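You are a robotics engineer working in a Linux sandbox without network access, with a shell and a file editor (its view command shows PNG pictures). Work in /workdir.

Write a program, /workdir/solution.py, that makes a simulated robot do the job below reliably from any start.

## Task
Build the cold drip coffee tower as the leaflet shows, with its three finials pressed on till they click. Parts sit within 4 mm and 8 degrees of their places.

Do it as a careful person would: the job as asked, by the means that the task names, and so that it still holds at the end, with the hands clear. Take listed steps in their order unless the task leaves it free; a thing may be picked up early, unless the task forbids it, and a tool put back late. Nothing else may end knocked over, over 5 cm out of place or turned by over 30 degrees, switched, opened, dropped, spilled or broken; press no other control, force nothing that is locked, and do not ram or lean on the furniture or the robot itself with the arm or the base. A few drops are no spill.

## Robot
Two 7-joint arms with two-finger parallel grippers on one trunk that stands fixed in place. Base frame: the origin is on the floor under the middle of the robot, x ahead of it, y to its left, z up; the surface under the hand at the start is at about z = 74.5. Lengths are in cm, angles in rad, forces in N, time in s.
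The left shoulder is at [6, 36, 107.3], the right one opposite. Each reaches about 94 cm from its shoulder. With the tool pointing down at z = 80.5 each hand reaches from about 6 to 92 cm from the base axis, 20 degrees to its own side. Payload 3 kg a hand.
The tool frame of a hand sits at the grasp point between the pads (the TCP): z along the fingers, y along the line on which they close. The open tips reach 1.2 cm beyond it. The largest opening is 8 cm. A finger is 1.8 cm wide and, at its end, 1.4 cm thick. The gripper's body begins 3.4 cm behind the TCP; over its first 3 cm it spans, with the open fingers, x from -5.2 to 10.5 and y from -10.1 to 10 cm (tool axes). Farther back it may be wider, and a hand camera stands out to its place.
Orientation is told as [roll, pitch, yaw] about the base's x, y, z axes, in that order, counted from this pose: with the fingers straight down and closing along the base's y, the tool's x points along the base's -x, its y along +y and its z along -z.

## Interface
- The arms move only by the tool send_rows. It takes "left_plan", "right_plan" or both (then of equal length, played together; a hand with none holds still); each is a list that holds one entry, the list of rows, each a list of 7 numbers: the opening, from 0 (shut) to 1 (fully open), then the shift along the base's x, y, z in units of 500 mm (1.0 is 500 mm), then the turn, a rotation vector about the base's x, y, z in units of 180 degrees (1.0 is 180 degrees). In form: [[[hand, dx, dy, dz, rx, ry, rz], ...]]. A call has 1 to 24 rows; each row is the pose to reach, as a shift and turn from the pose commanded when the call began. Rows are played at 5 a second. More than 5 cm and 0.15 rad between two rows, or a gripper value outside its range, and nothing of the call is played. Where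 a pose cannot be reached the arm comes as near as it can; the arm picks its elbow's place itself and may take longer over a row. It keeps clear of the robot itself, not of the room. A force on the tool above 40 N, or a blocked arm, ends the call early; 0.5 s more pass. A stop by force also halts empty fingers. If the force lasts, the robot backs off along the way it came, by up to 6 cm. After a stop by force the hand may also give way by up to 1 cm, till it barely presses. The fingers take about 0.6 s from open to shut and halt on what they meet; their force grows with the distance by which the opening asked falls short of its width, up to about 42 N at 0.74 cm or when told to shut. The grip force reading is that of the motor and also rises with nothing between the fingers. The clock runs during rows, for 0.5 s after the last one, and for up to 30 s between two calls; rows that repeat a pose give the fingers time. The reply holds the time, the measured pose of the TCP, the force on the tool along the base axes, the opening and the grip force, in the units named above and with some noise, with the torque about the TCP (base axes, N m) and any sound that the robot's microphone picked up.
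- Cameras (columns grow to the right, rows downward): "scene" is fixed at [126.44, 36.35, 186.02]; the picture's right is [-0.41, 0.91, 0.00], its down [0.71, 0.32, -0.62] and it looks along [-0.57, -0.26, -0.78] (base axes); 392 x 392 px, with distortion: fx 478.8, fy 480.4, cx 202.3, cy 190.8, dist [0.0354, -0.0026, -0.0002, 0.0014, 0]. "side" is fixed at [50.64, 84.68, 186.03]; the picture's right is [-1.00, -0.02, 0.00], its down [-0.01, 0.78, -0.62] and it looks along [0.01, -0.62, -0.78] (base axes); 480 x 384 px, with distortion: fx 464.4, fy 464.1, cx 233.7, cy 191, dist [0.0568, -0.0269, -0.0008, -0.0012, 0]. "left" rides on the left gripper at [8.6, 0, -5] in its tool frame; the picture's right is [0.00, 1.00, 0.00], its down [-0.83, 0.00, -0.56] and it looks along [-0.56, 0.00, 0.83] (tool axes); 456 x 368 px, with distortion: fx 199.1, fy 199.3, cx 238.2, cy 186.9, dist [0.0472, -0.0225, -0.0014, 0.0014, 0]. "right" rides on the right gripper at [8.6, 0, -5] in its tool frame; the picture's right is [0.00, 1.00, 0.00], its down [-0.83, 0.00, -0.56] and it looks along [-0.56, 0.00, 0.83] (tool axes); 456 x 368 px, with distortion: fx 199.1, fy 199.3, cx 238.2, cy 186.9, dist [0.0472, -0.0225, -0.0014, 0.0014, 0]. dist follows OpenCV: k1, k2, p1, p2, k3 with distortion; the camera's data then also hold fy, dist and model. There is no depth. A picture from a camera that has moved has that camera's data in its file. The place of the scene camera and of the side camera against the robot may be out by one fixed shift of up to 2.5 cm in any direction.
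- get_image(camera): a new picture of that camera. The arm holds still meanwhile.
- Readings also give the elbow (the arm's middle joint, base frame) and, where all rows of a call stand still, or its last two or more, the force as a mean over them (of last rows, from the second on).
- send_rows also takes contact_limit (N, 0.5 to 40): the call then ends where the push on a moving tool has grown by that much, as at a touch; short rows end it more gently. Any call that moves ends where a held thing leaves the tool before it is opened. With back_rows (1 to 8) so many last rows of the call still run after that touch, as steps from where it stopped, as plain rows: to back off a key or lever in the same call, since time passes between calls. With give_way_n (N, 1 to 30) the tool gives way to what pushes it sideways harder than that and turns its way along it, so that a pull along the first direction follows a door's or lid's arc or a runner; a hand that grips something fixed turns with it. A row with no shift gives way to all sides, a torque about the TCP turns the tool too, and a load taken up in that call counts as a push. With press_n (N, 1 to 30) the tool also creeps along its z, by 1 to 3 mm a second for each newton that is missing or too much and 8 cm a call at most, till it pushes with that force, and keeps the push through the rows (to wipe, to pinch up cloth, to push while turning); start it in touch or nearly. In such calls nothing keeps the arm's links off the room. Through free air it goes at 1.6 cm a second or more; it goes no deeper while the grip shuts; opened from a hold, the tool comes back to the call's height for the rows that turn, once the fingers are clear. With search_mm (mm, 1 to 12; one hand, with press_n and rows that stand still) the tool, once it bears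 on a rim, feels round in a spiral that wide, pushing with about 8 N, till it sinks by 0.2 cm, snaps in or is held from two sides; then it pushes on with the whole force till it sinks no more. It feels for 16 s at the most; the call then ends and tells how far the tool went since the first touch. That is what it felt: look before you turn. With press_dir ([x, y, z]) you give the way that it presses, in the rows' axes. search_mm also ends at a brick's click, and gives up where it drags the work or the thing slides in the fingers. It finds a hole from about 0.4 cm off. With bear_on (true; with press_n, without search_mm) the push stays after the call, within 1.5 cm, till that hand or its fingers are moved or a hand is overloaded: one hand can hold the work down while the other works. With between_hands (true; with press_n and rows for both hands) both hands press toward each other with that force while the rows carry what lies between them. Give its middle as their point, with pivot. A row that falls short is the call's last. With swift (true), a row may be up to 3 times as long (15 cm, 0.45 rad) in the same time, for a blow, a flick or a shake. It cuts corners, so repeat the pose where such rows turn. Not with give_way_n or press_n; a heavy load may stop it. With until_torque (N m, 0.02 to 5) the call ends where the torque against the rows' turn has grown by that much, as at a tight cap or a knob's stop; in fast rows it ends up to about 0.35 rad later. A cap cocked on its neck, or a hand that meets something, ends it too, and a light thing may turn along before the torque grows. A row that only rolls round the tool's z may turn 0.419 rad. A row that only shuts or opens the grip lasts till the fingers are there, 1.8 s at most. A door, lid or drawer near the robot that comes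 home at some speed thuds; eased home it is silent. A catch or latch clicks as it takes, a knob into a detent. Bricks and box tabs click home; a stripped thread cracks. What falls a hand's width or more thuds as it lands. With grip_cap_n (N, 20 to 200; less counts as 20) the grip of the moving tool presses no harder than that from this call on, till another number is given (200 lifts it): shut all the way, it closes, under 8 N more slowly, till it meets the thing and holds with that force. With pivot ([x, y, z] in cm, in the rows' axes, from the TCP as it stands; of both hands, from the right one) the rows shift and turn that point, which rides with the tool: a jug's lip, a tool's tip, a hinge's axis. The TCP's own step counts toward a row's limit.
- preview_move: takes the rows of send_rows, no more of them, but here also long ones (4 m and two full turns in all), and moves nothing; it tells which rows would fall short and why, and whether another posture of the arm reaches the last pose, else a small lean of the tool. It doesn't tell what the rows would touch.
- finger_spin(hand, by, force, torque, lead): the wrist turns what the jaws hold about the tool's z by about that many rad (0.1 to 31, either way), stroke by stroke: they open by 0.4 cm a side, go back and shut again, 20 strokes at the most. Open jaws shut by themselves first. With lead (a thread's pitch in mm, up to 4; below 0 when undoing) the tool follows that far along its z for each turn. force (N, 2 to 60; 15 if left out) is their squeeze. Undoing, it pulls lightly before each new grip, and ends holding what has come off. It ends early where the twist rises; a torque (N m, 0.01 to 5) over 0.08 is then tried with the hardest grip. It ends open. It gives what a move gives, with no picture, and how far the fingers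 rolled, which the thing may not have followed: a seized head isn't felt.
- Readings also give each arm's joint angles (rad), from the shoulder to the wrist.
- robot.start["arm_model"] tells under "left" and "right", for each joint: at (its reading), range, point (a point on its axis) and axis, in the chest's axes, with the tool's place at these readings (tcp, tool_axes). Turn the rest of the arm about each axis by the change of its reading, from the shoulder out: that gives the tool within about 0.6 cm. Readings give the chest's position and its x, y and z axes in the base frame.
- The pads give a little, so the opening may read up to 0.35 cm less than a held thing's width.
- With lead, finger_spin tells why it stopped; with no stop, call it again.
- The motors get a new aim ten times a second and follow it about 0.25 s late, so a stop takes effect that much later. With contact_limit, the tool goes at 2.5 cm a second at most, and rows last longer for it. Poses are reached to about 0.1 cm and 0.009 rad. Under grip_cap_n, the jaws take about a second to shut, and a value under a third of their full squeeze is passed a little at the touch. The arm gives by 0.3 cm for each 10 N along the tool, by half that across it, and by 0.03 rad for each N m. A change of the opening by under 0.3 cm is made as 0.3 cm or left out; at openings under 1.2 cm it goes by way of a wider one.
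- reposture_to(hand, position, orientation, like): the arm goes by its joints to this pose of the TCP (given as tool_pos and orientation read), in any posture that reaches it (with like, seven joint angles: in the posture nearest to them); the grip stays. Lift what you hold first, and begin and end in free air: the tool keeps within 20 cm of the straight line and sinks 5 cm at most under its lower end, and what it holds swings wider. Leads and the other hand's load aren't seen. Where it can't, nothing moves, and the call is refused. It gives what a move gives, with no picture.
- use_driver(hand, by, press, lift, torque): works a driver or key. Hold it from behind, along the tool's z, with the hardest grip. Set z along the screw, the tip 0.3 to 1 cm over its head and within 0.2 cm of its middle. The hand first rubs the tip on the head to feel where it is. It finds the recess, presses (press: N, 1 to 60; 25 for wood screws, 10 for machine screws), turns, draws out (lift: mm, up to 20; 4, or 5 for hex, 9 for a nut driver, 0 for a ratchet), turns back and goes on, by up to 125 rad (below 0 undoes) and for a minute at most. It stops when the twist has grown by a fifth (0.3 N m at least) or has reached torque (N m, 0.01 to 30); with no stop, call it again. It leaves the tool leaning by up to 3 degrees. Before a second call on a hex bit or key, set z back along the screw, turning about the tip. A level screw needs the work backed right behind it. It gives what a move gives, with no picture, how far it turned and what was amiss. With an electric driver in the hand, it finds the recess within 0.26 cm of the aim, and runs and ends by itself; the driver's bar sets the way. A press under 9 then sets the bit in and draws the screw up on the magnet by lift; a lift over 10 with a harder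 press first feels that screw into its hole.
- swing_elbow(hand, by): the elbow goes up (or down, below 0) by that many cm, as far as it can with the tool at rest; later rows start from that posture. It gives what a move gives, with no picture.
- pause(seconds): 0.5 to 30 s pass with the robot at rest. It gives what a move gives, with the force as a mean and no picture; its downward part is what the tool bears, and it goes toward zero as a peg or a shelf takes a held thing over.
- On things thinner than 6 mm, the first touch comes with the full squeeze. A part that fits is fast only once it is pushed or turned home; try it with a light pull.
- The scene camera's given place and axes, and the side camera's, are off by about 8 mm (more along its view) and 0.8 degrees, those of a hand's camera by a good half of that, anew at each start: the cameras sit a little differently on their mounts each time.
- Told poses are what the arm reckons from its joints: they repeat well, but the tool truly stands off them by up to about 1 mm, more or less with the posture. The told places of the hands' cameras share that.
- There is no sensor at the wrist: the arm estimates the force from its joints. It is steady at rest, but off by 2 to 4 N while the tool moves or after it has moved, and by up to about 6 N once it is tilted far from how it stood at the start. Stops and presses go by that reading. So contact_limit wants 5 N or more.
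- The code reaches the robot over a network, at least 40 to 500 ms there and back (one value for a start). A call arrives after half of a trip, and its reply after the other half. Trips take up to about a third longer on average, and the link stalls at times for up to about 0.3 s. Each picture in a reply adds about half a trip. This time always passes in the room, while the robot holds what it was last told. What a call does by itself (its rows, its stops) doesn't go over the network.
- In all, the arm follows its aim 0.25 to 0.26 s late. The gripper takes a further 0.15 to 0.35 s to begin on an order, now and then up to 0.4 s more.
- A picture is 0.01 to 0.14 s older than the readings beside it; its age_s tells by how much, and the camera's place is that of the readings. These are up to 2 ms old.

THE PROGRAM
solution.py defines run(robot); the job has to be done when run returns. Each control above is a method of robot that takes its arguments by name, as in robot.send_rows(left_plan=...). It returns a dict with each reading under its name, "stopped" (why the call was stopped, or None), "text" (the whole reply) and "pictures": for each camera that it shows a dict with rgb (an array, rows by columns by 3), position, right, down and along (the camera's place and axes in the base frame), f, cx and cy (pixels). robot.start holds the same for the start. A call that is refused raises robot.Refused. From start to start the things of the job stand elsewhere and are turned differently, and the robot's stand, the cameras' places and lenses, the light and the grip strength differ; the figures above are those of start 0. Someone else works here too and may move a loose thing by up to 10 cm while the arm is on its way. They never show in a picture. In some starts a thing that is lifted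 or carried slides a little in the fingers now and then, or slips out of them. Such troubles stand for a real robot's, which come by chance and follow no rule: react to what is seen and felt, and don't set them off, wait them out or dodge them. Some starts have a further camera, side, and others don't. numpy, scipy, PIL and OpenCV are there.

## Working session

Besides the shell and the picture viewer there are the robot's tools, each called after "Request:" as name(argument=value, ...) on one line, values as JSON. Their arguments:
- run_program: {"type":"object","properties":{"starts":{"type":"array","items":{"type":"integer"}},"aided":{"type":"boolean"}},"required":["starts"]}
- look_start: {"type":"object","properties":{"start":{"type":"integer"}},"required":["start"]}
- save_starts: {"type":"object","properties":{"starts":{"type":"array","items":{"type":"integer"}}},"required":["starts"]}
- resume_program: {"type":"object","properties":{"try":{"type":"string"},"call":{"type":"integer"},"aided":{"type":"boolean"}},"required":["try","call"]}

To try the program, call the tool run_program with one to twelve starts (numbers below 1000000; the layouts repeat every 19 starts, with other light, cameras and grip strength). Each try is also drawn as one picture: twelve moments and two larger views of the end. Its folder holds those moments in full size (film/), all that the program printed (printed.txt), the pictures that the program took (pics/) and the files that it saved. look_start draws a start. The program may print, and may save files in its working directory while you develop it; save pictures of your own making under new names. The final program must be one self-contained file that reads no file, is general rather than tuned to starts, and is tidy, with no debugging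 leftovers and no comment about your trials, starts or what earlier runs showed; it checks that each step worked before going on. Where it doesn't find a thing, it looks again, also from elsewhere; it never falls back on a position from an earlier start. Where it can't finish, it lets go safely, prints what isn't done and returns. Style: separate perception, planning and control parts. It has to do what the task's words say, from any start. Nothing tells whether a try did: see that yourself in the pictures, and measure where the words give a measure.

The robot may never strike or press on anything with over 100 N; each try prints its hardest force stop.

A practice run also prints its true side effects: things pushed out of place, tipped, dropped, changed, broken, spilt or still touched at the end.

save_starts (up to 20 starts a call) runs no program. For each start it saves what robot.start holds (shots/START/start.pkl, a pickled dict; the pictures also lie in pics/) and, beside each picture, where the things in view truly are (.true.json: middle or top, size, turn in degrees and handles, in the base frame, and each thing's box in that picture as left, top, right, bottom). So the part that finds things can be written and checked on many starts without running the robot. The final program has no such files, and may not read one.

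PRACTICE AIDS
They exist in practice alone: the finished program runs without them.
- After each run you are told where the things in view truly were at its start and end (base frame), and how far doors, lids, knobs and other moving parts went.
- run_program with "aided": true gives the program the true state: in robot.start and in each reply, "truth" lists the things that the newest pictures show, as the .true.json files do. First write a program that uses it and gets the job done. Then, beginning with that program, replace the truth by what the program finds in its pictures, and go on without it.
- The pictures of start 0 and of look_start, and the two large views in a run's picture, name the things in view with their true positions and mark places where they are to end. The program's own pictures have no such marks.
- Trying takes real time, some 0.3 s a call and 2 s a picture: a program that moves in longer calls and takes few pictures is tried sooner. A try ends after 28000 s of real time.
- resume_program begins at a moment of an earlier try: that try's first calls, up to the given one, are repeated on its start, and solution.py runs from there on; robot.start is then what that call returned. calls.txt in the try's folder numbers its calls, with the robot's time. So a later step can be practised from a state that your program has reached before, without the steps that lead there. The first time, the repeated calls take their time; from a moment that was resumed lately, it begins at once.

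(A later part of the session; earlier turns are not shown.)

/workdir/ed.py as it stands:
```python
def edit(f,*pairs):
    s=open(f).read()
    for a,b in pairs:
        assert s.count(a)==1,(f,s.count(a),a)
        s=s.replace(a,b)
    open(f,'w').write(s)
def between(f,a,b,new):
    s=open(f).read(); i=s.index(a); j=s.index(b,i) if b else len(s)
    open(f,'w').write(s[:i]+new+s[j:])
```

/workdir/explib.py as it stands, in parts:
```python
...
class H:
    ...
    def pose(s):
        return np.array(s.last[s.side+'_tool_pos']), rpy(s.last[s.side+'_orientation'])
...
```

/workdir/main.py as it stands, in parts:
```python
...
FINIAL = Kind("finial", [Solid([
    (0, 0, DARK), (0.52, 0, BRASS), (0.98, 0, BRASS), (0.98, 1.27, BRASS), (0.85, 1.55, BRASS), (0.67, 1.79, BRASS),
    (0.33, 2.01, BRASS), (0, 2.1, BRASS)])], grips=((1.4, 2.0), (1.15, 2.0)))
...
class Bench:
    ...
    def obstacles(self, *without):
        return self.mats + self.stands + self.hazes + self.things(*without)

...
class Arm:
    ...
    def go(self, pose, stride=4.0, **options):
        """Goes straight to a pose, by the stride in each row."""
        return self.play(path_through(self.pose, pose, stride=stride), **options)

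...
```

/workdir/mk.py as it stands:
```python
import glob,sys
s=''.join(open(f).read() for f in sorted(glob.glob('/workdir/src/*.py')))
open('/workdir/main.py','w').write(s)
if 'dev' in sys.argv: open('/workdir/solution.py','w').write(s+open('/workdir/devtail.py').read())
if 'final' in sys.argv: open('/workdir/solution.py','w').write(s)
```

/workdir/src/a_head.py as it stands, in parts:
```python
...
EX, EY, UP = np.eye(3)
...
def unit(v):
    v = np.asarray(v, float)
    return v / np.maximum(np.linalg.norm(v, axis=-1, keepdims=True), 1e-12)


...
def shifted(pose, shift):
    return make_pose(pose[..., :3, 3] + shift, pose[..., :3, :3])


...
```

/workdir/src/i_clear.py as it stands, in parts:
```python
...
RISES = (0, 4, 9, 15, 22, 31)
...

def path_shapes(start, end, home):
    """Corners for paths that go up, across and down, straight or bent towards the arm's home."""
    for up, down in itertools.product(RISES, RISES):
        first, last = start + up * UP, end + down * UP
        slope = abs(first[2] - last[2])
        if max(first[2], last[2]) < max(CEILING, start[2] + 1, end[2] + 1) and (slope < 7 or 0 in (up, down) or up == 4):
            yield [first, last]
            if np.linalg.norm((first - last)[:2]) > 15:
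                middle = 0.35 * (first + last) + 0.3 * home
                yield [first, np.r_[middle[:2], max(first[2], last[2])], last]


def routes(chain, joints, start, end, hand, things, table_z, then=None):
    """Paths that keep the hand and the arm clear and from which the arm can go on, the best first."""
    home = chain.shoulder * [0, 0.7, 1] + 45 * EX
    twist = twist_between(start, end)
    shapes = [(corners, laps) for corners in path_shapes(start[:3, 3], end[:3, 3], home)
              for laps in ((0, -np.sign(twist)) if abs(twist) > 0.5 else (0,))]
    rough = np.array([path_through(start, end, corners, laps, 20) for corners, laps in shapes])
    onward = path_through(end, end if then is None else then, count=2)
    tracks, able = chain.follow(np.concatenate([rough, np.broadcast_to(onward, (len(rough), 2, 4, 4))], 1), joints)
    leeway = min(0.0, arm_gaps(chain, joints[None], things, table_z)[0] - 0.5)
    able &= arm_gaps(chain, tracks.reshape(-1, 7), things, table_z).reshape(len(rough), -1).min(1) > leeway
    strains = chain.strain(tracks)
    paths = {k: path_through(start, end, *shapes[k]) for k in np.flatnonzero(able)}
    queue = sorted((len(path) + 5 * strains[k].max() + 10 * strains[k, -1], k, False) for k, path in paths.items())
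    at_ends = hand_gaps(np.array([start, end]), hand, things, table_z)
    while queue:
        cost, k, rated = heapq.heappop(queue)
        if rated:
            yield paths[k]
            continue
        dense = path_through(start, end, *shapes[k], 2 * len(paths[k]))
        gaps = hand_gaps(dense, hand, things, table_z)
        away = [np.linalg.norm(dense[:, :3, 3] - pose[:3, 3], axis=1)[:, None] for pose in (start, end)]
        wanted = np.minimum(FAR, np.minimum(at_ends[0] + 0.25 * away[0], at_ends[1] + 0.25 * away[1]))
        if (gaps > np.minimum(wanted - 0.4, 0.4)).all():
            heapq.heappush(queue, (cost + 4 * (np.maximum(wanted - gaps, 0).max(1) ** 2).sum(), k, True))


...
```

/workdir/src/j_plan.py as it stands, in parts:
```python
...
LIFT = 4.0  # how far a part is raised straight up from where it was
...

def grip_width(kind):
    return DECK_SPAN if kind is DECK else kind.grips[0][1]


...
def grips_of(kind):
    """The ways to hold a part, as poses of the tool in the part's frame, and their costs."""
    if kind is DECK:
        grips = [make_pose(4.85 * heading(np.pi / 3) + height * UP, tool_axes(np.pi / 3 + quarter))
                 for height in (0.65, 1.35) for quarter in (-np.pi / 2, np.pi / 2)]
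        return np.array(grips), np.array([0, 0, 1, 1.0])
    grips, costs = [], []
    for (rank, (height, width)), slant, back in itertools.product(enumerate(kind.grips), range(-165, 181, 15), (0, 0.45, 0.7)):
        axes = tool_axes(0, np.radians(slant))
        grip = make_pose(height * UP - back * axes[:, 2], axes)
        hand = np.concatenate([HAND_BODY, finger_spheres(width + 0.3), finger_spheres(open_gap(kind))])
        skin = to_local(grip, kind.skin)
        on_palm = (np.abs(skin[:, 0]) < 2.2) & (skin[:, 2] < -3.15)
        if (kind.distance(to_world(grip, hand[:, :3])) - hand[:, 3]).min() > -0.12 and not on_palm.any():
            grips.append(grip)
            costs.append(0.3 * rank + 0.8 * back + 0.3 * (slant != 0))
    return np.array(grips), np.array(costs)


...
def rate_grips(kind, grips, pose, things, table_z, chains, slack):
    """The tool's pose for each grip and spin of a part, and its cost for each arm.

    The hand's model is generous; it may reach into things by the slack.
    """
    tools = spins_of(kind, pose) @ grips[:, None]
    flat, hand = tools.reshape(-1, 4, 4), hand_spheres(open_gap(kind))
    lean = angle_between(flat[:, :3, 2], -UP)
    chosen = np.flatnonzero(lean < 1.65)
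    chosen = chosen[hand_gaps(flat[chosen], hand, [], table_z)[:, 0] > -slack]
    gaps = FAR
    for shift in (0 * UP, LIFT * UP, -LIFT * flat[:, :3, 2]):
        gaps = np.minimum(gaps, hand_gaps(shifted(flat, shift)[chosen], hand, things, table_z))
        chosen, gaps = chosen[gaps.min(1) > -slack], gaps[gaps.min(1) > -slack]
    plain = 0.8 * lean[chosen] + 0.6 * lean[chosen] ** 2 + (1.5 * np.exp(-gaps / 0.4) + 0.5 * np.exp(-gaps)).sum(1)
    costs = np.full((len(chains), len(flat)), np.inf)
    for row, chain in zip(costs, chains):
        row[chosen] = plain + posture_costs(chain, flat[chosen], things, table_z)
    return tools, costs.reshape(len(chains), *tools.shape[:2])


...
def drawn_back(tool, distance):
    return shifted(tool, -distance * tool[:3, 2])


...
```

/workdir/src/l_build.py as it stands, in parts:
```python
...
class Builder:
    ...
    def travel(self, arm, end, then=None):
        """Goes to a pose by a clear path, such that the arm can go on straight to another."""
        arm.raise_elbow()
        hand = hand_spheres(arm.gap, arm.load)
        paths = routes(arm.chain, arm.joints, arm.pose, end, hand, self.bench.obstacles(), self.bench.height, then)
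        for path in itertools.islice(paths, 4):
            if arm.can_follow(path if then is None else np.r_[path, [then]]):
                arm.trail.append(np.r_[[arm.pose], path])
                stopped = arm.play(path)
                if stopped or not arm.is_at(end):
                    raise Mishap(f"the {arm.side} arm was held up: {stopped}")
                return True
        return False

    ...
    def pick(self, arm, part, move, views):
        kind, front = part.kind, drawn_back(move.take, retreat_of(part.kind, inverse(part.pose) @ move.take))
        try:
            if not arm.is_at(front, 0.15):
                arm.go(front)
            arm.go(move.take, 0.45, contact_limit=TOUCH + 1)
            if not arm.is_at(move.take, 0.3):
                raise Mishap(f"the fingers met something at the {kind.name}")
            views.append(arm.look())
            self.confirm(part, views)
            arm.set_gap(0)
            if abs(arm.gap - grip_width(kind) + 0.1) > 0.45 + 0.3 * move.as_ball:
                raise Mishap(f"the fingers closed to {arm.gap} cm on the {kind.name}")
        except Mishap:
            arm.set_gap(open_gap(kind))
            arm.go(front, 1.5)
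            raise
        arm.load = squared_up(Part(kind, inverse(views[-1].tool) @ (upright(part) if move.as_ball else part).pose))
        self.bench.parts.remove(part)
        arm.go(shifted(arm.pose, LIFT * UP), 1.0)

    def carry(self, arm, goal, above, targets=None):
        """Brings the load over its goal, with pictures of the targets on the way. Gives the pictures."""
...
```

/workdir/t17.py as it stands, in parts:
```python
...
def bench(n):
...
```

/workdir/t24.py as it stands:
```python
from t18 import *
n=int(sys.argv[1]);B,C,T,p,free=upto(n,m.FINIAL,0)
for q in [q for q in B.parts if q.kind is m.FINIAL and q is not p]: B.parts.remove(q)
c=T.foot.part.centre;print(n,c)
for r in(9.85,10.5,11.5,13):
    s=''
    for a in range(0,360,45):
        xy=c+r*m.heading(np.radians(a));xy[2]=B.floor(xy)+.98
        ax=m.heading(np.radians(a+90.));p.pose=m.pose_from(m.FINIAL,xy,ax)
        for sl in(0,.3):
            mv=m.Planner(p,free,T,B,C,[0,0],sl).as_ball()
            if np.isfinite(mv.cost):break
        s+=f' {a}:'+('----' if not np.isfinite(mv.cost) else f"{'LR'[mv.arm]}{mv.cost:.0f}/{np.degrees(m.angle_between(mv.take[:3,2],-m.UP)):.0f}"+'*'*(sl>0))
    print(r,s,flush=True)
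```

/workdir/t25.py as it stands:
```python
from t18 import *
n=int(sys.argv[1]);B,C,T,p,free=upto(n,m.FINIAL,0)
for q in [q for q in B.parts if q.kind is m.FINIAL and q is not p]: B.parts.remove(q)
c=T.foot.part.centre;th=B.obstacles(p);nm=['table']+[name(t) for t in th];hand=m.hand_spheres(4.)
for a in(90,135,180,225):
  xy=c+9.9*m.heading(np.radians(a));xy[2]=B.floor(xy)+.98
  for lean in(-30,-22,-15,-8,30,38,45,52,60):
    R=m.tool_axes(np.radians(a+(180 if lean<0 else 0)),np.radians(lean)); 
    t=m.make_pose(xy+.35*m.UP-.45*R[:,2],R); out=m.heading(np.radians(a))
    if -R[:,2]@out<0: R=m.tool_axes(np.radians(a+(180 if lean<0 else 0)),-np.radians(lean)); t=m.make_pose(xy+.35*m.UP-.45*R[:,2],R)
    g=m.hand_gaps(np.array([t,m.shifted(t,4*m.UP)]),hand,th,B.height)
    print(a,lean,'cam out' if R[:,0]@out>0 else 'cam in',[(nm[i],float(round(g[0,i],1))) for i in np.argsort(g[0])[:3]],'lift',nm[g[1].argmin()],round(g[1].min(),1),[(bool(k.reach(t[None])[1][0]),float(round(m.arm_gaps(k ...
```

```bash
cd /workdir && cat > /tmp/e1.py <<'EOF'
from ed import edit, between
edit('src/i_clear.py',
('''def path_shapes(start, end, home):
    """Corners for paths that go up, across and down, straight or bent towards the arm's home."""
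    for up, down in itertools.product(RISES, RISES):
        first, last = start + up * UP, end + down * UP
''','''def path_shapes(start, end, ways, home):
    """Corners for paths that go out one way, across and in another way, straight or bent towards the arm's home."""
    for up, down in itertools.product(RISES, RISES):
        first, last = start + up * ways[0], end + down * ways[1]
'''),
('''def routes(chain, joints, start, end, hand, things, table_z, then=None):
    """Paths that keep the hand and the arm clear and from which the arm can go on, the best first."""
''','''def ways_out(start, end):
    """How a path may leave its ends: straight up, or else back along a leaning tool."""
    return itertools.product(*[[UP] + [unit(0.1 * UP - pose[:3, 2])] * int(pose[2, 2] > -0.99) for pose in (start, end)])


def routes(chain, joints, start, end, ways, hand, things, table_z, then=None):
    """Paths that keep the hand and the arm clear and from which the arm can go on, the best first."""
'''),
('path_shapes(start[:3, 3], end[:3, 3], home)','path_shapes(start[:3, 3], end[:3, 3], ways, home)'))
edit('src/l_build.py',
('''        paths = routes(arm.chain, arm.joints, arm.pose, end, hand, self.bench.obstacles(), self.bench.height, then)
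''','''        paths = (path for ways in ways_out(arm.pose, end) for path in routes(
            arm.chain, arm.joints, arm.pose, end, ways, hand, self.bench.obstacles(), self.bench.height, then))
'''),
('''        arm.go(shifted(arm.pose, LIFT * UP), 1.0)

    def carry''','''        arm.go(shifted(arm.pose, lift_of(kind) * UP), 1.0)
        if kind is FINIAL:
            arm.go(drawn_back(arm.pose, LIFT), 1.0)

    def carry'''))
edit('src/j_plan.py',
('''def grip_width(kind):''','''def lift_of(kind):
    """A finial may lie under a deck's rim, so it is raised just a little and then drawn out."""
    return 0.8 if kind is FINIAL else LIFT


def grip_width(kind):'''),
('for shift in (0 * UP, LIFT * UP, -LIFT * flat[:, :3, 2]):','for shift in (0 * UP, lift_of(kind) * UP, -LIFT * flat[:, :3, 2]):'),
('''    grips, costs = [], []
    for (rank, (height, width)), slant, back in itertools.product(enumerate(kind.grips), range(-165, 181, 15), (0, 0.45, 0.7)):
''','''    grips, costs = [], []
    slants = [*range(-165, 181, 15), *[-52, -22, 22, 52] * (kind is FINIAL)]
    for (rank, (height, width)), slant, back in itertools.product(enumerate(kind.grips), slants, (0, 0.45, 0.7)):
'''))
EOF
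python /tmp/e1.py && python mk.py && export OMP_NUM_THREADS=1 && (time python t24.py 4) 2>&1 | tail -8; python t24.py 9 | tail -5
```

```text
  File "/workdir/dev.py", line 6, in survey
    L=pickle.load(open(f'/workdir/runs/009_start{n}/log.pkl','rb')); out={}
                  ~~~~^^^^^^^^^^^^^^^^^^^^^^^^^^^^^^^^^^^^^^^^^^^^
FileNotFoundError: [Errno 2] No such file or directory: '/workdir/runs/009_start4/log.pkl'

real	0m0.861s
user	0m0.651s
sys	0m0.107s
9 [39.23  0.97 76.29]
9.85  0:R22/52* 45:L31/52* 90:---- 135:R26/52* 180:---- 225:---- 270:---- 315:----
10.5  0:R20/52 45:---- 90:---- 135:R23/52 180:R24/52 225:R25/15 270:---- 315:----
11.5  0:R19/52 45:L22/45 90:L21/45 135:R21/52 180:R21/45 225:R22/15 270:R32/22 315:R25/52
13  0:R18/45 45:L20/45 90:L20/45 135:R19/45 180:R20/45 225:R20/45 270:---- 315:R20/45
```

```bash
cd /workdir && export OMP_NUM_THREADS=1; cat t18.py; ls cache; python t25.py 9 | cut -c1-200
```

```text
from t17 import *
def upto(n,kind,idx=0):
    B=bench(n);C=chains(n);T=m.Tower([p for p in B.parts if p.kind is m.BASE][0])
    for p in B.parts:
        if p.kind in(m.SHORT_POST,m.LONG_POST,m.LID) or (p.kind is m.FINIAL and p.axis[2]>.9): p.pose=m.pose_from(p.kind,p.centre,m.UP)
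    for step in T.steps:
        for _ in step:
            free=[s for s in step if not s.part]
            p=max([p for p in B.parts if p.kind is step[0].kind and p not in T.parts()],key=lambda p:p.centre[1])
            if p.kind is kind:
                if idx==0: return B,C,T,p,free
                idx-=1
            s=free[0]; p.pose=T.goal(s); s.part=p
def name(t): return t.kind.name if isinstance(t,m.Part) else 'prism'
def why(B,C,T,p,free):
    P=m.Planner(p,free,T,B,C,[0,0],0)
    print(p.kind.name,p.centre,p.axis,'takes',P.takes.min((1,2)),'puts',[x.min(1) for x in P.puts.values()])
    flat=P.tools.reshape(-1,4,4); hand=m.hand_spheres(m.open_gap(p.kind))
    ok=m.angle_between(flat[:,:3,2],-m.UP)<1.65
    g=m.hand_gaps(flat[ok],hand,P.things,B.height)
    for sh in(m.LIFT*m.UP,-m.LIFT*flat[:,:3,2]): g=np.minimum(g,m.hand_gaps(m.shifted(flat,sh)[ok],hand,P.things,B.height))
    nm=['table']+[name(t) for t in P.things]
    for k in np.argsort(-g.min(1))[:6]:
        t=flat[ok][k]; j,able=C[int(t[1,3]<0)].reach(t[None]); 
        print('  ',t[:3,3],t[:3,2],[(nm[i],round(g[k,i],2)) for i in np.argsort(g[k])[:2]],able,m.arm_gaps(C[int(t[1,3]<0)],j,P.things,B.height))
if __name__=='__main__':
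    for n,k,i in[(1,m.DECK,0),(5,m.CARAFE,0),(16,m.CARAFE,0),(9,m.GROUNDS_GLASS,0),(18,m.STONE,0)]:
        print(n);why(*upto(n,k,i))
b1.pkl
b10.pkl
b14.pkl
b15.pkl
b16.pkl
b18.pkl
b2.pkl
b3.pkl
b5.pkl
b6.pkl
b8.pkl
b9.pkl
col.pkl
colX.npy
m1.pkl
m10.pkl
m14.pkl
m15.pkl
m16.pkl
m18.pkl
m2.pkl
m3.pkl
m5.pkl
m6.pkl
m8.pkl
m9.pkl
rough.pkl
tones.txt
90 -30 cam out [('prism', -0.7), ('base', 0.2), ('table', 0.2)] lift deck 0.1 [(True, -3.3), (True, -0.7)]
90 -22 cam out [('base', 0.2), ('table', 0.3), ('prism', 0.9)] lift deck -0.9 [(True, -6.6), (True, -3.6)]
90 -15 cam out [('base', 0.2), ('table', 0.3), ('deck', 0.7)] lift deck -1.3 [(True, -6.0), (True, -5.2)]
90 -8 cam out [('deck', -0.8), ('deck', -0.0), ('base', 0.3)] lift deck -2.0 [(True, -1.9), (True, -5.0)]
90 30 cam in [('deck', -1.7), ('base', 0.2), ('table', 0.2)] lift deck -0.1 [(True, -3.3), (True, -0.7)]
90 38 cam in [('deck', -2.2), ('base', 0.1), ('table', 0.2)] lift deck 0.4 [(True, 0.7), (True, 2.3)]
90 45 cam in [('deck', -1.7), ('prism', -0.1), ('table', 0.1)] lift deck 0.8 [(True, 3.0), (True, 1.7)]
90 52 cam in [('prism', -0.9), ('deck', -0.3), ('table', 0.1)] lift deck 1.5 [(True, 3.0), (True, 2.2)]
90 60 cam in [('prism', -1.9), ('table', -0.9), ('base', 0.2)] lift prism 2.1 [(True, 3.0), (True, 2.0)]
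135 -30 cam out [('base', 0.2), ('table', 0.2), ('short post', 0.8)] lift deck -0.1 [(False, 3.0), (False, 2.6)]
135 -22 cam out [('short post', -0.2), ('base', 0.2), ('table', 0.3)] lift deck -0.9 [(False, 3.0), (False, 0.7)]
135 -15 cam out [('short post', -1.0), ('base', 0.2), ('table', 0.3)] lift deck -1.4 [(True, 3.0), (False, -0.9)]
135 -8 cam out [('short post', -1.7), ('deck', -0.9), ('long post', -0.3)] lift deck -2.0 [(True, 3.0), (False, -2.3)]
135 30 cam in [('short post', -2.3), ('deck', -1.8), ('long post', -0.9)] lift long post -2.3 [(False, 3.0), (True, 0.5)]
135 38 cam in [('deck', -2.2), ('short post', -1.9), ('long post', -1.3)] lift long post -1.9 [(False, 3.0), (True, 3.0)]
135 45 cam in [('deck', -1.7), ('short post', -0.7), ('long post', -0.6)] lift long post -0.7 [(False, 3.0), (True, 3.0)]
135 52 cam in [('deck', -0.3), ('prism', 0.0), ('table', 0.1)] lift long post 0.6 [(False, 3.0), (True, 3.0)]
135 60 cam in [('table', -0.9), ('prism', -0.5), ('base', 0.2)] lift short post 1.9 [(False, 3.0), (True, 2.3)]
180 -30 cam out [('base', 0.2), ('table', 0.2), ('short post', 1.1)] lift deck -0.1 [(False, 0.0), (False, 0.2)]
180 -22 cam out [('short post', 0.2), ('base', 0.2), ('table', 0.3)] lift deck -1.0 [(False, -1.6), (False, -1.1)]
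180 -15 cam out [('short post', -0.7), ('base', 0.2), ('table', 0.3)] lift deck -1.4 [(False, -1.0), (False, -0.4)]
180 -8 cam out [('short post', -1.4), ('deck', -1.0), ('deck', -0.3)] lift deck -1.9 [(True, 1.1), (True, 1.9)]
180 30 cam in [('deck', -1.8), ('short post', -1.6), ('long post', -0.7)] lift long post -1.6 [(True, -0.0), (True, 0.3)]
180 38 cam in [('deck', -2.2), ('short post', -1.1), ('long post', -0.7)] lift long post -1.1 [(True, 2.6), (True, 2.7)]
180 45 cam in [('deck', -1.8), ('short post', -0.1), ('long post', 0.0)] lift long post -0.1 [(True, 2.4), (True, 2.3)]
180 52 cam in [('deck', -0.4), ('table', 0.1), ('base', 0.2)] lift long post 1.1 [(True, -0.0), (True, -0.1)]
180 60 cam in [('table', -0.9), ('base', 0.2), ('deck', 1.2)] lift short post 2.3 [(True, -2.6), (True, -2.7)]
225 -30 cam out [('base', 0.2), ('table', 0.2), ('deck', 2.0)] lift deck -0.1 [(False, 2.9), (False, 3.0)]
225 -22 cam out [('base', 0.2), ('table', 0.3), ('deck', 1.3)] lift deck -1.0 [(False, 0.7), (False, 3.0)]
225 -15 cam out [('base', 0.2), ('table', 0.3), ('deck', 0.5)] lift deck -1.4 [(False, -1.0), (True, 3.0)]
225 -8 cam out [('deck', -1.0), ('deck', -0.3), ('base', 0.3)] lift deck -1.9 [(False, -2.3), (True, 3.0)]
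225 30 cam in [('deck', -1.8), ('base', 0.2), ('table', 0.2)] lift deck -0.0 [(True, 0.4), (False, 3.0)]
225 38 cam in [('deck', -2.2), ('table', 0.2), ('base', 0.2)] lift deck 0.5 [(True, 3.0), (False, 3.0)]
225 45 cam in [('deck', -1.8), ('prism', -0.1), ('table', 0.1)] lift deck 0.9 [(True, 3.0), (False, 3.0)]
225 52 cam in [('prism', -0.6), ('deck', -0.4), ('table', 0.1)] lift deck 1.5 [(True, 3.0), (False, 3.0)]
225 60 cam in [('table', -0.9), ('prism', -0.6), ('base', 0.2)] lift prism 2.1 [(True, 2.0), (False, 3.0)]
```

```bash
cd /workdir && python mk.py dev && python -c "import solution"
```

```text
(no output)
```

Request:
run_program(starts=[8,3,9,5,1,6,14,16], aided=true)

```text
start 8: the program ran to its end; ended at 1214 s after 844 calls; force stops 0; side effects: none; picture: runs/012_start8/film.png
truly, at the start (base frame, cm): drip tower base middle [37.6, 3.0, 76.3], turned -87.0 degrees; drip carafe middle [41.5, 24.1, 79.3], turned -87.0 degrees; short tower post middle [52.6, 31.2, 81.8], turned -87.0 degrees; long tower post middle [51.6, -13.1, 82.4], turned -91.0 degrees; short tower post middle [52.8, 26.7, 81.8], turned -87.0 degrees; long tower post middle [51.5, -17.6, 82.4], turned -91.0 degrees; short tower post middle [53.1, 22.2, 81.8], turned -87.0 degrees; long tower post middle [51.4, -22.1, 82.4], turned -91.0 degrees; tower deck middle [35.7, 37.4, 77.1], turned -87.0 degrees; tower deck middle [34.7, -28.9, 77.1], turned -91.0 degrees; grounds glass middle [58.6, 38.1, 77.7], turned -5.0 degrees; filter stone middle [32.5, 23.5, 79.1], turned -87.0 degrees; water flask middle [54.9, -28.1, 80.4], turned 72.0 degrees; flask lid middle [44.8, -15.8, 77.0], turned -91.0 degrees; finial middle [28.1, -18.1, 76.5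], turned -111.0 degrees; finial middle [29.2, -10.8, 76.5], turned 21.0 degrees
truly, at the end (base frame, cm): drip tower base middle [37.6, 3.0, 76.3], turned -87.0 degrees; drip carafe middle [37.7, 2.9, 80.5], turned -119.0 degrees; short tower post middle [34.2, 8.2, 83.0], turned -91.0 degrees; long tower post middle [34.8, -2.5, 94.9], turned -93.0 degrees; short tower post middle [34.8, -2.6, 83.0], turned -85.0 degrees; long tower post middle [43.8, 3.3, 94.9], turned -91.0 degrees; short tower post middle [43.8, 3.3, 83.0], turned -51.0 degrees; long tower post middle [34.1, 8.2, 94.9], turned -75.0 degrees; tower deck middle [37.6, 3.0, 87.6], turned -87.0 degrees; tower deck middle [37.6, 3.0, 100.6], turned 153.0 degrees; grounds glass middle [37.6, 3.0, 89.8], turned -85.0 degrees; filter stone middle [37.6, 3.0, 92.0], turned -87.0 degrees; water flask middle [37.6, 2.9, 102.9], turned 77.0 degrees; flask lid middle [37.6, 3.0, 109.5], turned -91.0 degrees; finial middle [34.1, 8.2, 102.1], turned -111.0 degrees; finial middle [34.8, -2.5, 102.1], turned 22.0 degrees
Trying again: no grip was found for the finial
Trying again: no grip was found for the finial
Trying again: no grip was found for the finial
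Trying again: no grip was found for the finial
Trying again: no grip was found for the finial
Trying again: no grip was found for the finial
Trying again: no grip was found for the finial
The tower is built.

start 3: the program ran to its end; ended at 2023 s after 1505 calls; force stops 0; side effects: dt finial1 on the floor; picture: runs/012_start3/film.png
truly, at the start (base frame, cm): drip tower base middle [58.9, -1.2, 76.3], turned -77.0 degrees; drip carafe middle [60.8, 13.9, 79.0], turned 69.0 degrees; short tower post middle [68.0, 27.0, 81.8], turned -90.0 degrees; long tower post middle [68.2, -17.7, 82.4], turned -89.0 degrees; short tower post middle [68.0, 22.5, 81.8], turned -90.0 degrees; long tower post middle [68.3, -22.2, 82.4], turned -89.0 degrees; short tower post middle [68.0, 18.0, 81.8], turned -90.0 degrees; long tower post middle [68.4, -26.7, 82.4], turned -89.0 degrees; tower deck middle [51.5, 34.2, 77.1], turned -90.0 degrees; tower deck middle [52.1, -34.3, 77.1], turned -89.0 degrees; grounds glass middle [75.2, 41.9, 77.7], turned 98.0 degrees; filter stone middle [47.2, 22.9, 79.1], turned -178.0 degrees; water flask middle [82.3, -38.0, 77.5], turned 92.0 degrees; flask lid middle [59.7, -20.4, 77.0], turned -89.0 degrees; finial middle [52.9, -13.5, 75.5], turned -168.0 degrees; finial middle [48.1, -23.2, 76.5], turned -116.0 degrees
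truly, at the end (base frame, cm): drip tower base middle [58.9, -1.2, 76.3], turned -77.0 degrees; drip carafe middle [59.0, -1.2, 80.5], turned 52.0 degrees; short tower post middle [57.1, -7.2, 83.0], turned -127.0 degrees; long tower post middle [57.1, -7.2, 94.9], turned -85.0 degrees; short tower post middle [64.9, 0.2, 83.0], turned -149.0 degrees; long tower post middle [65.0, 0.2, 95.0], turned -94.0 degrees; short tower post middle [54.7, 3.3, 83.0], turned -92.0 degrees; long tower post middle [54.7, 3.4, 95.0], turned -108.0 degrees; tower deck middle [58.9, -1.2, 100.6], turned -77.0 degrees; tower deck middle [58.9, -1.2, 87.6], turned -76.0 degrees; grounds glass middle [58.9, -1.3, 89.8], turned -27.0 degrees; filter stone middle [58.9, -1.3, 92.0], turned -178.0 degrees; water flask middle [82.3, -38.0, 77.5], turned 92.0 degrees; flask lid middle [59.7, -20.4, 77.0], turned -89.0 degrees; finial middle [69.5, -62.3, 1.0], turned 18.0 degrees; finial middle [65.0, 0.2, 102.1], turned -116.0 degrees
Trying again: the deck slipped out of the left hand
Trying again: the deck slipped out of the left hand
Trying again: the finial does not go in
Trying again: the finial is not where it was
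Not done: finial, flask, lid.

start 9: the program ran to its end; ended at 818 s after 477 calls; force stops 0; side effects: none; picture: runs/012_start9/film.png
truly, at the start (base frame, cm): drip tower base middle [39.2, 0.9, 76.3], turned 63.0 degrees; drip carafe middle [43.3, 20.8, 79.3], turned -93.0 degrees; short tower post middle [55.1, 26.6, 81.8], turned -96.0 degrees; long tower post middle [54.9, -17.1, 82.4], turned -94.0 degrees; short tower post middle [54.9, 22.1, 81.8], turned -93.0 degrees; long tower post middle [54.6, -21.6, 82.4], turned -94.0 degrees; short tower post middle [54.6, 17.6, 81.8], turned -93.0 degrees; long tower post middle [54.3, -26.1, 82.4], turned -94.0 degrees; tower deck middle [39.1, 34.8, 77.1], turned -93.0 degrees; tower deck middle [37.3, -32.1, 77.1], turned -94.0 degrees; grounds glass middle [60.9, 28.1, 77.3], turned 21.0 degrees; filter stone middle [27.9, 21.6, 78.6], turned 172.0 degrees; water flask middle [47.8, -25.4, 78.8], turned 14.0 degrees; flask lid middle [45.9, -17.9, 77.0], turned -95.0 degrees; finial middle [27.2, -19.0, 75.5], turned -158.0 degrees; finial middle [39.5, -17.3, 76.5], turned -127.0 degrees
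truly, at the end (base frame, cm): drip tower base middle [39.2, 0.9, 76.3], turned 63.0 degrees; drip carafe middle [39.2, 0.9, 80.5], turned -95.0 degrees; short tower post middle [39.5, -5.3, 83.1], turned -115.0 degrees; long tower post middle [54.9, -17.1, 82.4], turned -94.0 degrees; short tower post middle [33.7, 3.8, 83.0], turned -53.0 degrees; long tower post middle [54.6, -21.6, 82.4], turned -94.0 degrees; short tower post middle [44.4, 4.3, 83.1], turned -157.0 degrees; long tower post middle [54.3, -26.1, 82.4], turned -94.0 degrees; tower deck middle [39.1, 34.8, 77.1], turned -93.0 degrees; tower deck middle [39.3, 0.9, 87.6], turned -58.0 degrees; grounds glass middle [39.3, 1.0, 89.8], turned 59.0 degrees; filter stone middle [27.9, 21.6, 78.6], turned 172.0 degrees; water flask middle [47.8, -25.4, 78.8], turned 14.0 degrees; flask lid middle [45.9, -17.9, 77.0], turned -95.0 degrees; finial middle [27.2, -19.0, 75.5], turned -158.0 degrees; finial middle [39.5, -17.3, 76.5], turned -127.0 degrees
Trying again: the right arm finds no way to the filter stone
Trying again: the right arm finds no way to the filter stone
Trying again: the right arm finds no way to the filter stone
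Trying again: the right arm finds no way to the filter stone
Trying again: the right arm finds no way to the filter stone
Trying again: the right arm finds no way to the filter stone
Trying again: the right arm finds no way to the filter stone
Trying again: the right arm finds no way to the filter stone
Trying again: the right arm finds no way to the filter stone
Trying again: the right arm finds no way to the filter stone
Not done: filter stone, long post, deck, finial, flask, lid.

start 5: the program ran to its end; ended at 1238 s after 863 calls; force stops 12, the hardest at 42 N; side effects: none; picture: runs/012_start5/film.png
truly, at the start (base frame, cm): drip tower base middle [50.7, 9.9, 76.3], turned 75.0 degrees; drip carafe middle [48.9, 30.9, 79.3], turned -90.0 degrees; short tower post middle [63.0, 37.0, 81.8], turned -92.0 degrees; long tower post middle [64.1, -8.8, 82.4], turned -93.0 degrees; short tower post middle [63.0, 32.5, 81.8], turned -90.0 degrees; long tower post middle [63.8, -13.3, 82.4], turned -93.0 degrees; short tower post middle [63.0, 28.0, 81.8], turned -90.0 degrees; long tower post middle [63.6, -17.8, 82.4], turned -93.0 degrees; tower deck middle [46.5, 44.2, 77.1], turned -90.0 degrees; tower deck middle [46.7, -24.1, 77.1], turned -93.0 degrees; grounds glass middle [77.2, 43.9, 77.3], turned 34.0 degrees; filter stone middle [67.5, 54.2, 78.6], turned 61.0 degrees; water flask middle [59.0, -34.7, 80.4], turned -167.0 degrees; flask lid middle [55.5, -10.9, 77.0], turned -93.0 degrees; finial middle [42.8, -7.7, 76.5], turned 127.0 degrees; finial middle [57.0, -3.6, 75.5], turned 164.0 degrees
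truly, at the end (base frame, cm): drip tower base middle [50.7, 9.9, 76.3], turned 75.0 degrees; drip carafe middle [50.7, 9.8, 80.5], turned -110.0 degrees; short tower post middle [44.7, 11.5, 83.0], turned -81.0 degrees; long tower post middle [52.3, 3.8, 94.9], turned -97.0 degrees; short tower post middle [55.1, 14.2, 83.0], turned -100.0 degrees; long tower post middle [44.7, 11.5, 94.9], turned -85.0 degrees; short tower post middle [52.3, 3.9, 83.0], turned -92.0 degrees; long tower post middle [55.1, 14.2, 94.9], turned -104.0 degrees; tower deck middle [50.7, 9.8, 100.6], turned -165.0 degrees; tower deck middle [50.7, 9.9, 87.6], turned 75.0 degrees; grounds glass middle [50.8, 9.9, 89.8], turned 79.0 degrees; filter stone middle [50.9, 9.8, 92.0], turned 60.0 degrees; water flask middle [59.0, -34.7, 80.4], turned -167.0 degrees; flask lid middle [55.5, -10.9, 77.0], turned -93.0 degrees; finial middle [44.7, 11.5, 102.1], turned 129.0 degrees; finial middle [52.3, 3.9, 102.1], turned -122.0 degrees
Trying again: a finial did not click
Trying again: a finial did not click
Trying again: a finial did not click
Trying again: a finial did not click
Trying again: a finial did not click
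Trying again: a finial did not click
Trying again: a finial did not click
Trying again: a finial did not click
Trying again: a finial did not click
Trying again: a finial did not click
Trying again: a finial did not click
Trying again: a finial did not click
Not done: finial, flask, lid.

start 1: the program ran to its end; ended at 1558 s after 1193 calls; force stops 0; side effects: none; picture: runs/012_start1/film.png
truly, at the start (base frame, cm): drip tower base middle [54.8, 3.6, 76.3], turned -102.0 degrees; drip carafe middle [61.8, 18.6, 79.0], turned 179.0 degrees; short tower post middle [69.5, 31.6, 81.8], turned -89.0 degrees; long tower post middle [67.2, -12.4, 82.4], turned -85.0 degrees; short tower post middle [69.6, 27.1, 81.8], turned -89.0 degrees; long tower post middle [67.6, -16.9, 82.4], turned -85.0 degrees; short tower post middle [69.6, 22.6, 81.8], turned -89.0 degrees; long tower post middle [68.1, -21.4, 82.4], turned -85.0 degrees; tower deck middle [53.0, 38.6, 77.1], turned -89.0 degrees; tower deck middle [52.3, -30.1, 77.1], turned -85.0 degrees; grounds glass middle [69.5, 56.1, 77.3], turned -173.0 degrees; filter stone middle [46.8, 18.2, 78.7], turned -141.0 degrees; water flask middle [73.7, -34.6, 80.4], turned 88.0 degrees; flask lid middle [59.0, -15.7, 77.0], turned -85.0 degrees; finial middle [46.3, -12.1, 76.5], turned 38.0 degrees; finial middle [44.6, -19.5, 76.5], turned -107.0 degrees
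truly, at the end (base frame, cm): drip tower base middle [54.8, 3.6, 76.3], turned -102.0 degrees; drip carafe middle [54.7, 3.7, 80.5], turned -165.0 degrees; short tower post middle [60.9, 2.4, 83.0], turned -33.0 degrees; long tower post middle [67.2, -12.4, 82.4], turned -85.0 degrees; short tower post middle [57.4, 8.9, 77.7], turned 32.0 degrees; long tower post middle [67.6, -16.9, 82.4], turned -85.0 degrees; short tower post middle [52.8, 9.5, 83.0], turned -89.0 degrees; long tower post middle [68.1, -21.4, 82.4], turned -85.0 degrees; tower deck middle [53.0, 38.6, 77.1], turned -89.0 degrees; tower deck middle [52.3, -30.1, 77.1], turned -85.0 degrees; grounds glass middle [69.5, 56.1, 77.3], turned -173.0 degrees; filter stone middle [46.8, 18.2, 78.7], turned -141.0 degrees; water flask middle [73.7, -34.6, 80.4], turned 88.0 degrees; flask lid middle [59.0, -15.7, 77.0], turned -85.0 degrees; finial middle [46.3, -12.1, 76.5], turned 38.0 degrees; finial middle [44.6, -19.5, 76.5], turned -107.0 degrees
Trying again: the short post does not go in
Trying again: the short post does not sit in its place
Trying again: the short post is not where it was
Trying again: the short post does not go in
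Not done: short post, deck, grounds glass, filter stone, long post, deck, finial, flask, lid.

start 6: the program ran to its end; ended at 1326 s after 769 calls; force stops 0; side effects: none; picture: runs/012_start6/film.png
truly, at the start (base frame, cm): drip tower base middle [56.6, 11.7, 76.3], turned 27.0 degrees; drip carafe middle [57.7, 30.4, 79.3], turned 34.0 degrees; short tower post middle [65.8, 36.8, 81.8], turned -92.0 degrees; long tower post middle [68.0, -8.0, 82.4], turned -90.0 degrees; short tower post middle [65.7, 32.3, 81.8], turned -92.0 degrees; long tower post middle [68.0, -12.5, 82.4], turned -90.0 degrees; short tower post middle [65.5, 27.8, 81.8], turned -92.0 degrees; long tower post middle [68.0, -17.0, 82.4], turned -90.0 degrees; tower deck middle [49.6, 44.6, 77.1], turned -92.0 degrees; tower deck middle [51.5, -24.2, 77.1], turned -90.0 degrees; grounds glass middle [69.7, 59.9, 77.3], turned -17.0 degrees; filter stone middle [48.3, 30.3, 79.1], turned 159.0 degrees; water flask middle [81.6, -20.3, 77.5], turned 99.0 degrees; flask lid middle [59.5, -10.5, 77.0], turned -90.0 degrees; finial middle [52.0, -8.0, 76.5], turned -90.0 degrees; finial middle [52.9, -12.5, 76.5], turned -114.0 degrees
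truly, at the end (base frame, cm): drip tower base middle [56.7, 11.7, 76.3], turned 28.0 degrees; drip carafe middle [56.6, 11.7, 80.5], turned 5.0 degrees; short tower post middle [62.9, 11.5, 83.0], turned -48.0 degrees; long tower post middle [53.4, 6.4, 94.9], turned -86.0 degrees; short tower post middle [53.4, 6.4, 83.0], turned -126.0 degrees; long tower post middle [62.9, 11.5, 94.9], turned -95.0 degrees; short tower post middle [53.8, 17.1, 83.0], turned -93.0 degrees; long tower post middle [53.7, 17.1, 94.9], turned -121.0 degrees; tower deck middle [56.7, 11.7, 100.6], turned -91.0 degrees; tower deck middle [56.7, 11.7, 87.6], turned -92.0 degrees; grounds glass middle [56.7, 11.6, 89.8], turned 49.0 degrees; filter stone middle [56.7, 11.5, 92.0], turned 158.0 degrees; water flask middle [56.7, 11.6, 102.9], turned 150.0 degrees; flask lid middle [56.8, 11.7, 109.5], turned -95.0 degrees; finial middle [53.4, 6.4, 102.1], turned -87.0 degrees; finial middle [53.7, 17.1, 102.1], turned -114.0 degrees
Trying again: the deck slipped out of the left hand
The tower is built.

start 14: the program ran to its end; ended at 1025 s after 749 calls; force stops 0; side effects: none; picture: runs/012_start14/film.png
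truly, at the start (base frame, cm): drip tower base middle [43.7, 2.8, 76.3], turned 178.0 degrees; drip carafe middle [49.5, 26.8, 79.3], turned -95.0 degrees; short tower post middle [61.6, 32.2, 81.8], turned -95.0 degrees; long tower post middle [58.0, -13.0, 82.4], turned -90.0 degrees; short tower post middle [61.1, 27.7, 81.8], turned -95.0 degrees; long tower post middle [58.0, -17.5, 82.4], turned -90.0 degrees; short tower post middle [60.7, 23.2, 81.8], turned -95.0 degrees; long tower post middle [58.0, -22.0, 82.4], turned -90.0 degrees; tower deck middle [45.8, 40.9, 77.1], turned -95.0 degrees; tower deck middle [41.5, -29.2, 77.1], turned -90.0 degrees; grounds glass middle [61.1, 43.3, 80.1], turned -95.0 degrees; filter stone middle [40.8, 24.3, 79.1], turned 76.0 degrees; water flask middle [71.1, -28.4, 77.5], turned 107.0 degrees; flask lid middle [49.5, -15.5, 77.0], turned -90.0 degrees; finial middle [53.5, -9.4, 75.5], turned 44.0 degrees; finial middle [42.4, -18.0, 76.5], turned 110.0 degrees
truly, at the end (base frame, cm): drip tower base middle [43.7, 2.7, 76.3], turned 178.0 degrees; drip carafe middle [43.7, 2.7, 80.5], turned -97.0 degrees; short tower post middle [43.5, -3.4, 83.1], turned -133.0 degrees; long tower post middle [43.5, -3.4, 95.0], turned -87.0 degrees; short tower post middle [49.1, 5.7, 83.0], turned -129.0 degrees; long tower post middle [49.1, 5.7, 94.9], turned -88.0 degrees; short tower post middle [38.4, 6.0, 83.1], turned -85.0 degrees; long tower post middle [38.4, 5.9, 95.0], turned -102.0 degrees; tower deck middle [43.7, 2.8, 100.6], turned -61.0 degrees; tower deck middle [43.8, 2.7, 87.6], turned 178.0 degrees; grounds glass middle [43.9, 2.7, 89.8], turned -91.0 degrees; filter stone middle [43.9, 2.7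, 92.0], turned 74.0 degrees; water flask middle [43.6, 2.8, 102.9], turned -82.0 degrees; flask lid middle [43.7, 2.8, 109.5], turned -92.0 degrees; finial middle [38.4, 5.9, 102.1], turned 48.0 degrees; finial middle [49.1, 5.7, 102.1], turned 110.0 degrees
The tower is built.

start 16: the program ran to its end; ended at 923 s after 690 calls; force stops 0; side effects: none; picture: runs/012_start16/film.png
truly, at the start (base frame, cm): drip tower base middle [57.2, 10.9, 76.3], turned -155.0 degrees; drip carafe middle [63.0, 30.7, 79.3], turned -135.0 degrees; short tower post middle [70.4, 37.7, 81.8], turned -88.0 degrees; long tower post middle [72.7, -8.5, 82.4], turned -91.0 degrees; short tower post middle [70.6, 33.2, 81.8], turned -88.0 degrees; long tower post middle [72.6, -13.0, 82.4], turned -91.0 degrees; short tower post middle [70.7, 28.7, 81.8], turned -88.0 degrees; long tower post middle [72.6, -17.5, 82.4], turned -91.0 degrees; tower deck middle [53.7, 44.3, 77.1], turned -88.0 degrees; tower deck middle [55.9, -24.4, 77.1], turned -91.0 degrees; grounds glass middle [77.1, 47.1, 77.8], turned -18.0 degrees; filter stone middle [46.9, 28.8, 79.1], turned 117.0 degrees; water flask middle [69.5, -34.5, 80.4], turned -115.0 degrees; flask lid middle [65.6, -11.0, 77.0], turned -173.0 degrees; finial middle [56.7, -8.2, 76.5], turned -91.0 degrees; finial middle [55.0, -12.3, 76.5], turned 84.0 degrees
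truly, at the end (base frame, cm): drip tower base middle [57.2, 10.9, 76.3], turned -155.0 degrees; drip carafe middle [57.3, 10.9, 80.5], turned -167.0 degrees; short tower post middle [51.0, 11.4, 83.0], turned -67.0 degrees; long tower post middle [59.9, 5.4, 95.0], turned -93.0 degrees; short tower post middle [60.7, 16.0, 83.0], turned -102.0 degrees; long tower post middle [51.0, 11.4, 94.9], turned -90.0 degrees; short tower post middle [59.9, 5.3, 83.0], turned -91.0 degrees; long tower post middle [60.7, 16.0, 94.9], turned -101.0 degrees; tower deck middle [57.2, 10.9, 100.6], turned -155.0 degrees; tower deck middle [57.3, 10.9, 87.6], turned 85.0 degrees; grounds glass middle [57.3, 10.9, 89.8], turned 30.0 degrees; filter stone middle [57.2, 10.8, 92.0], turned 117.0 degrees; water flask middle [57.3, 11.0, 102.9], turned -105.0 degrees; flask lid middle [57.2, 11.1, 109.5], turned -175.0 degrees; finial middle [59.9, 5.4, 102.1], turned -90.0 degrees; finial middle [51.0, 11.4, 102.1], turned 84.0 degrees
The tower is built.
```

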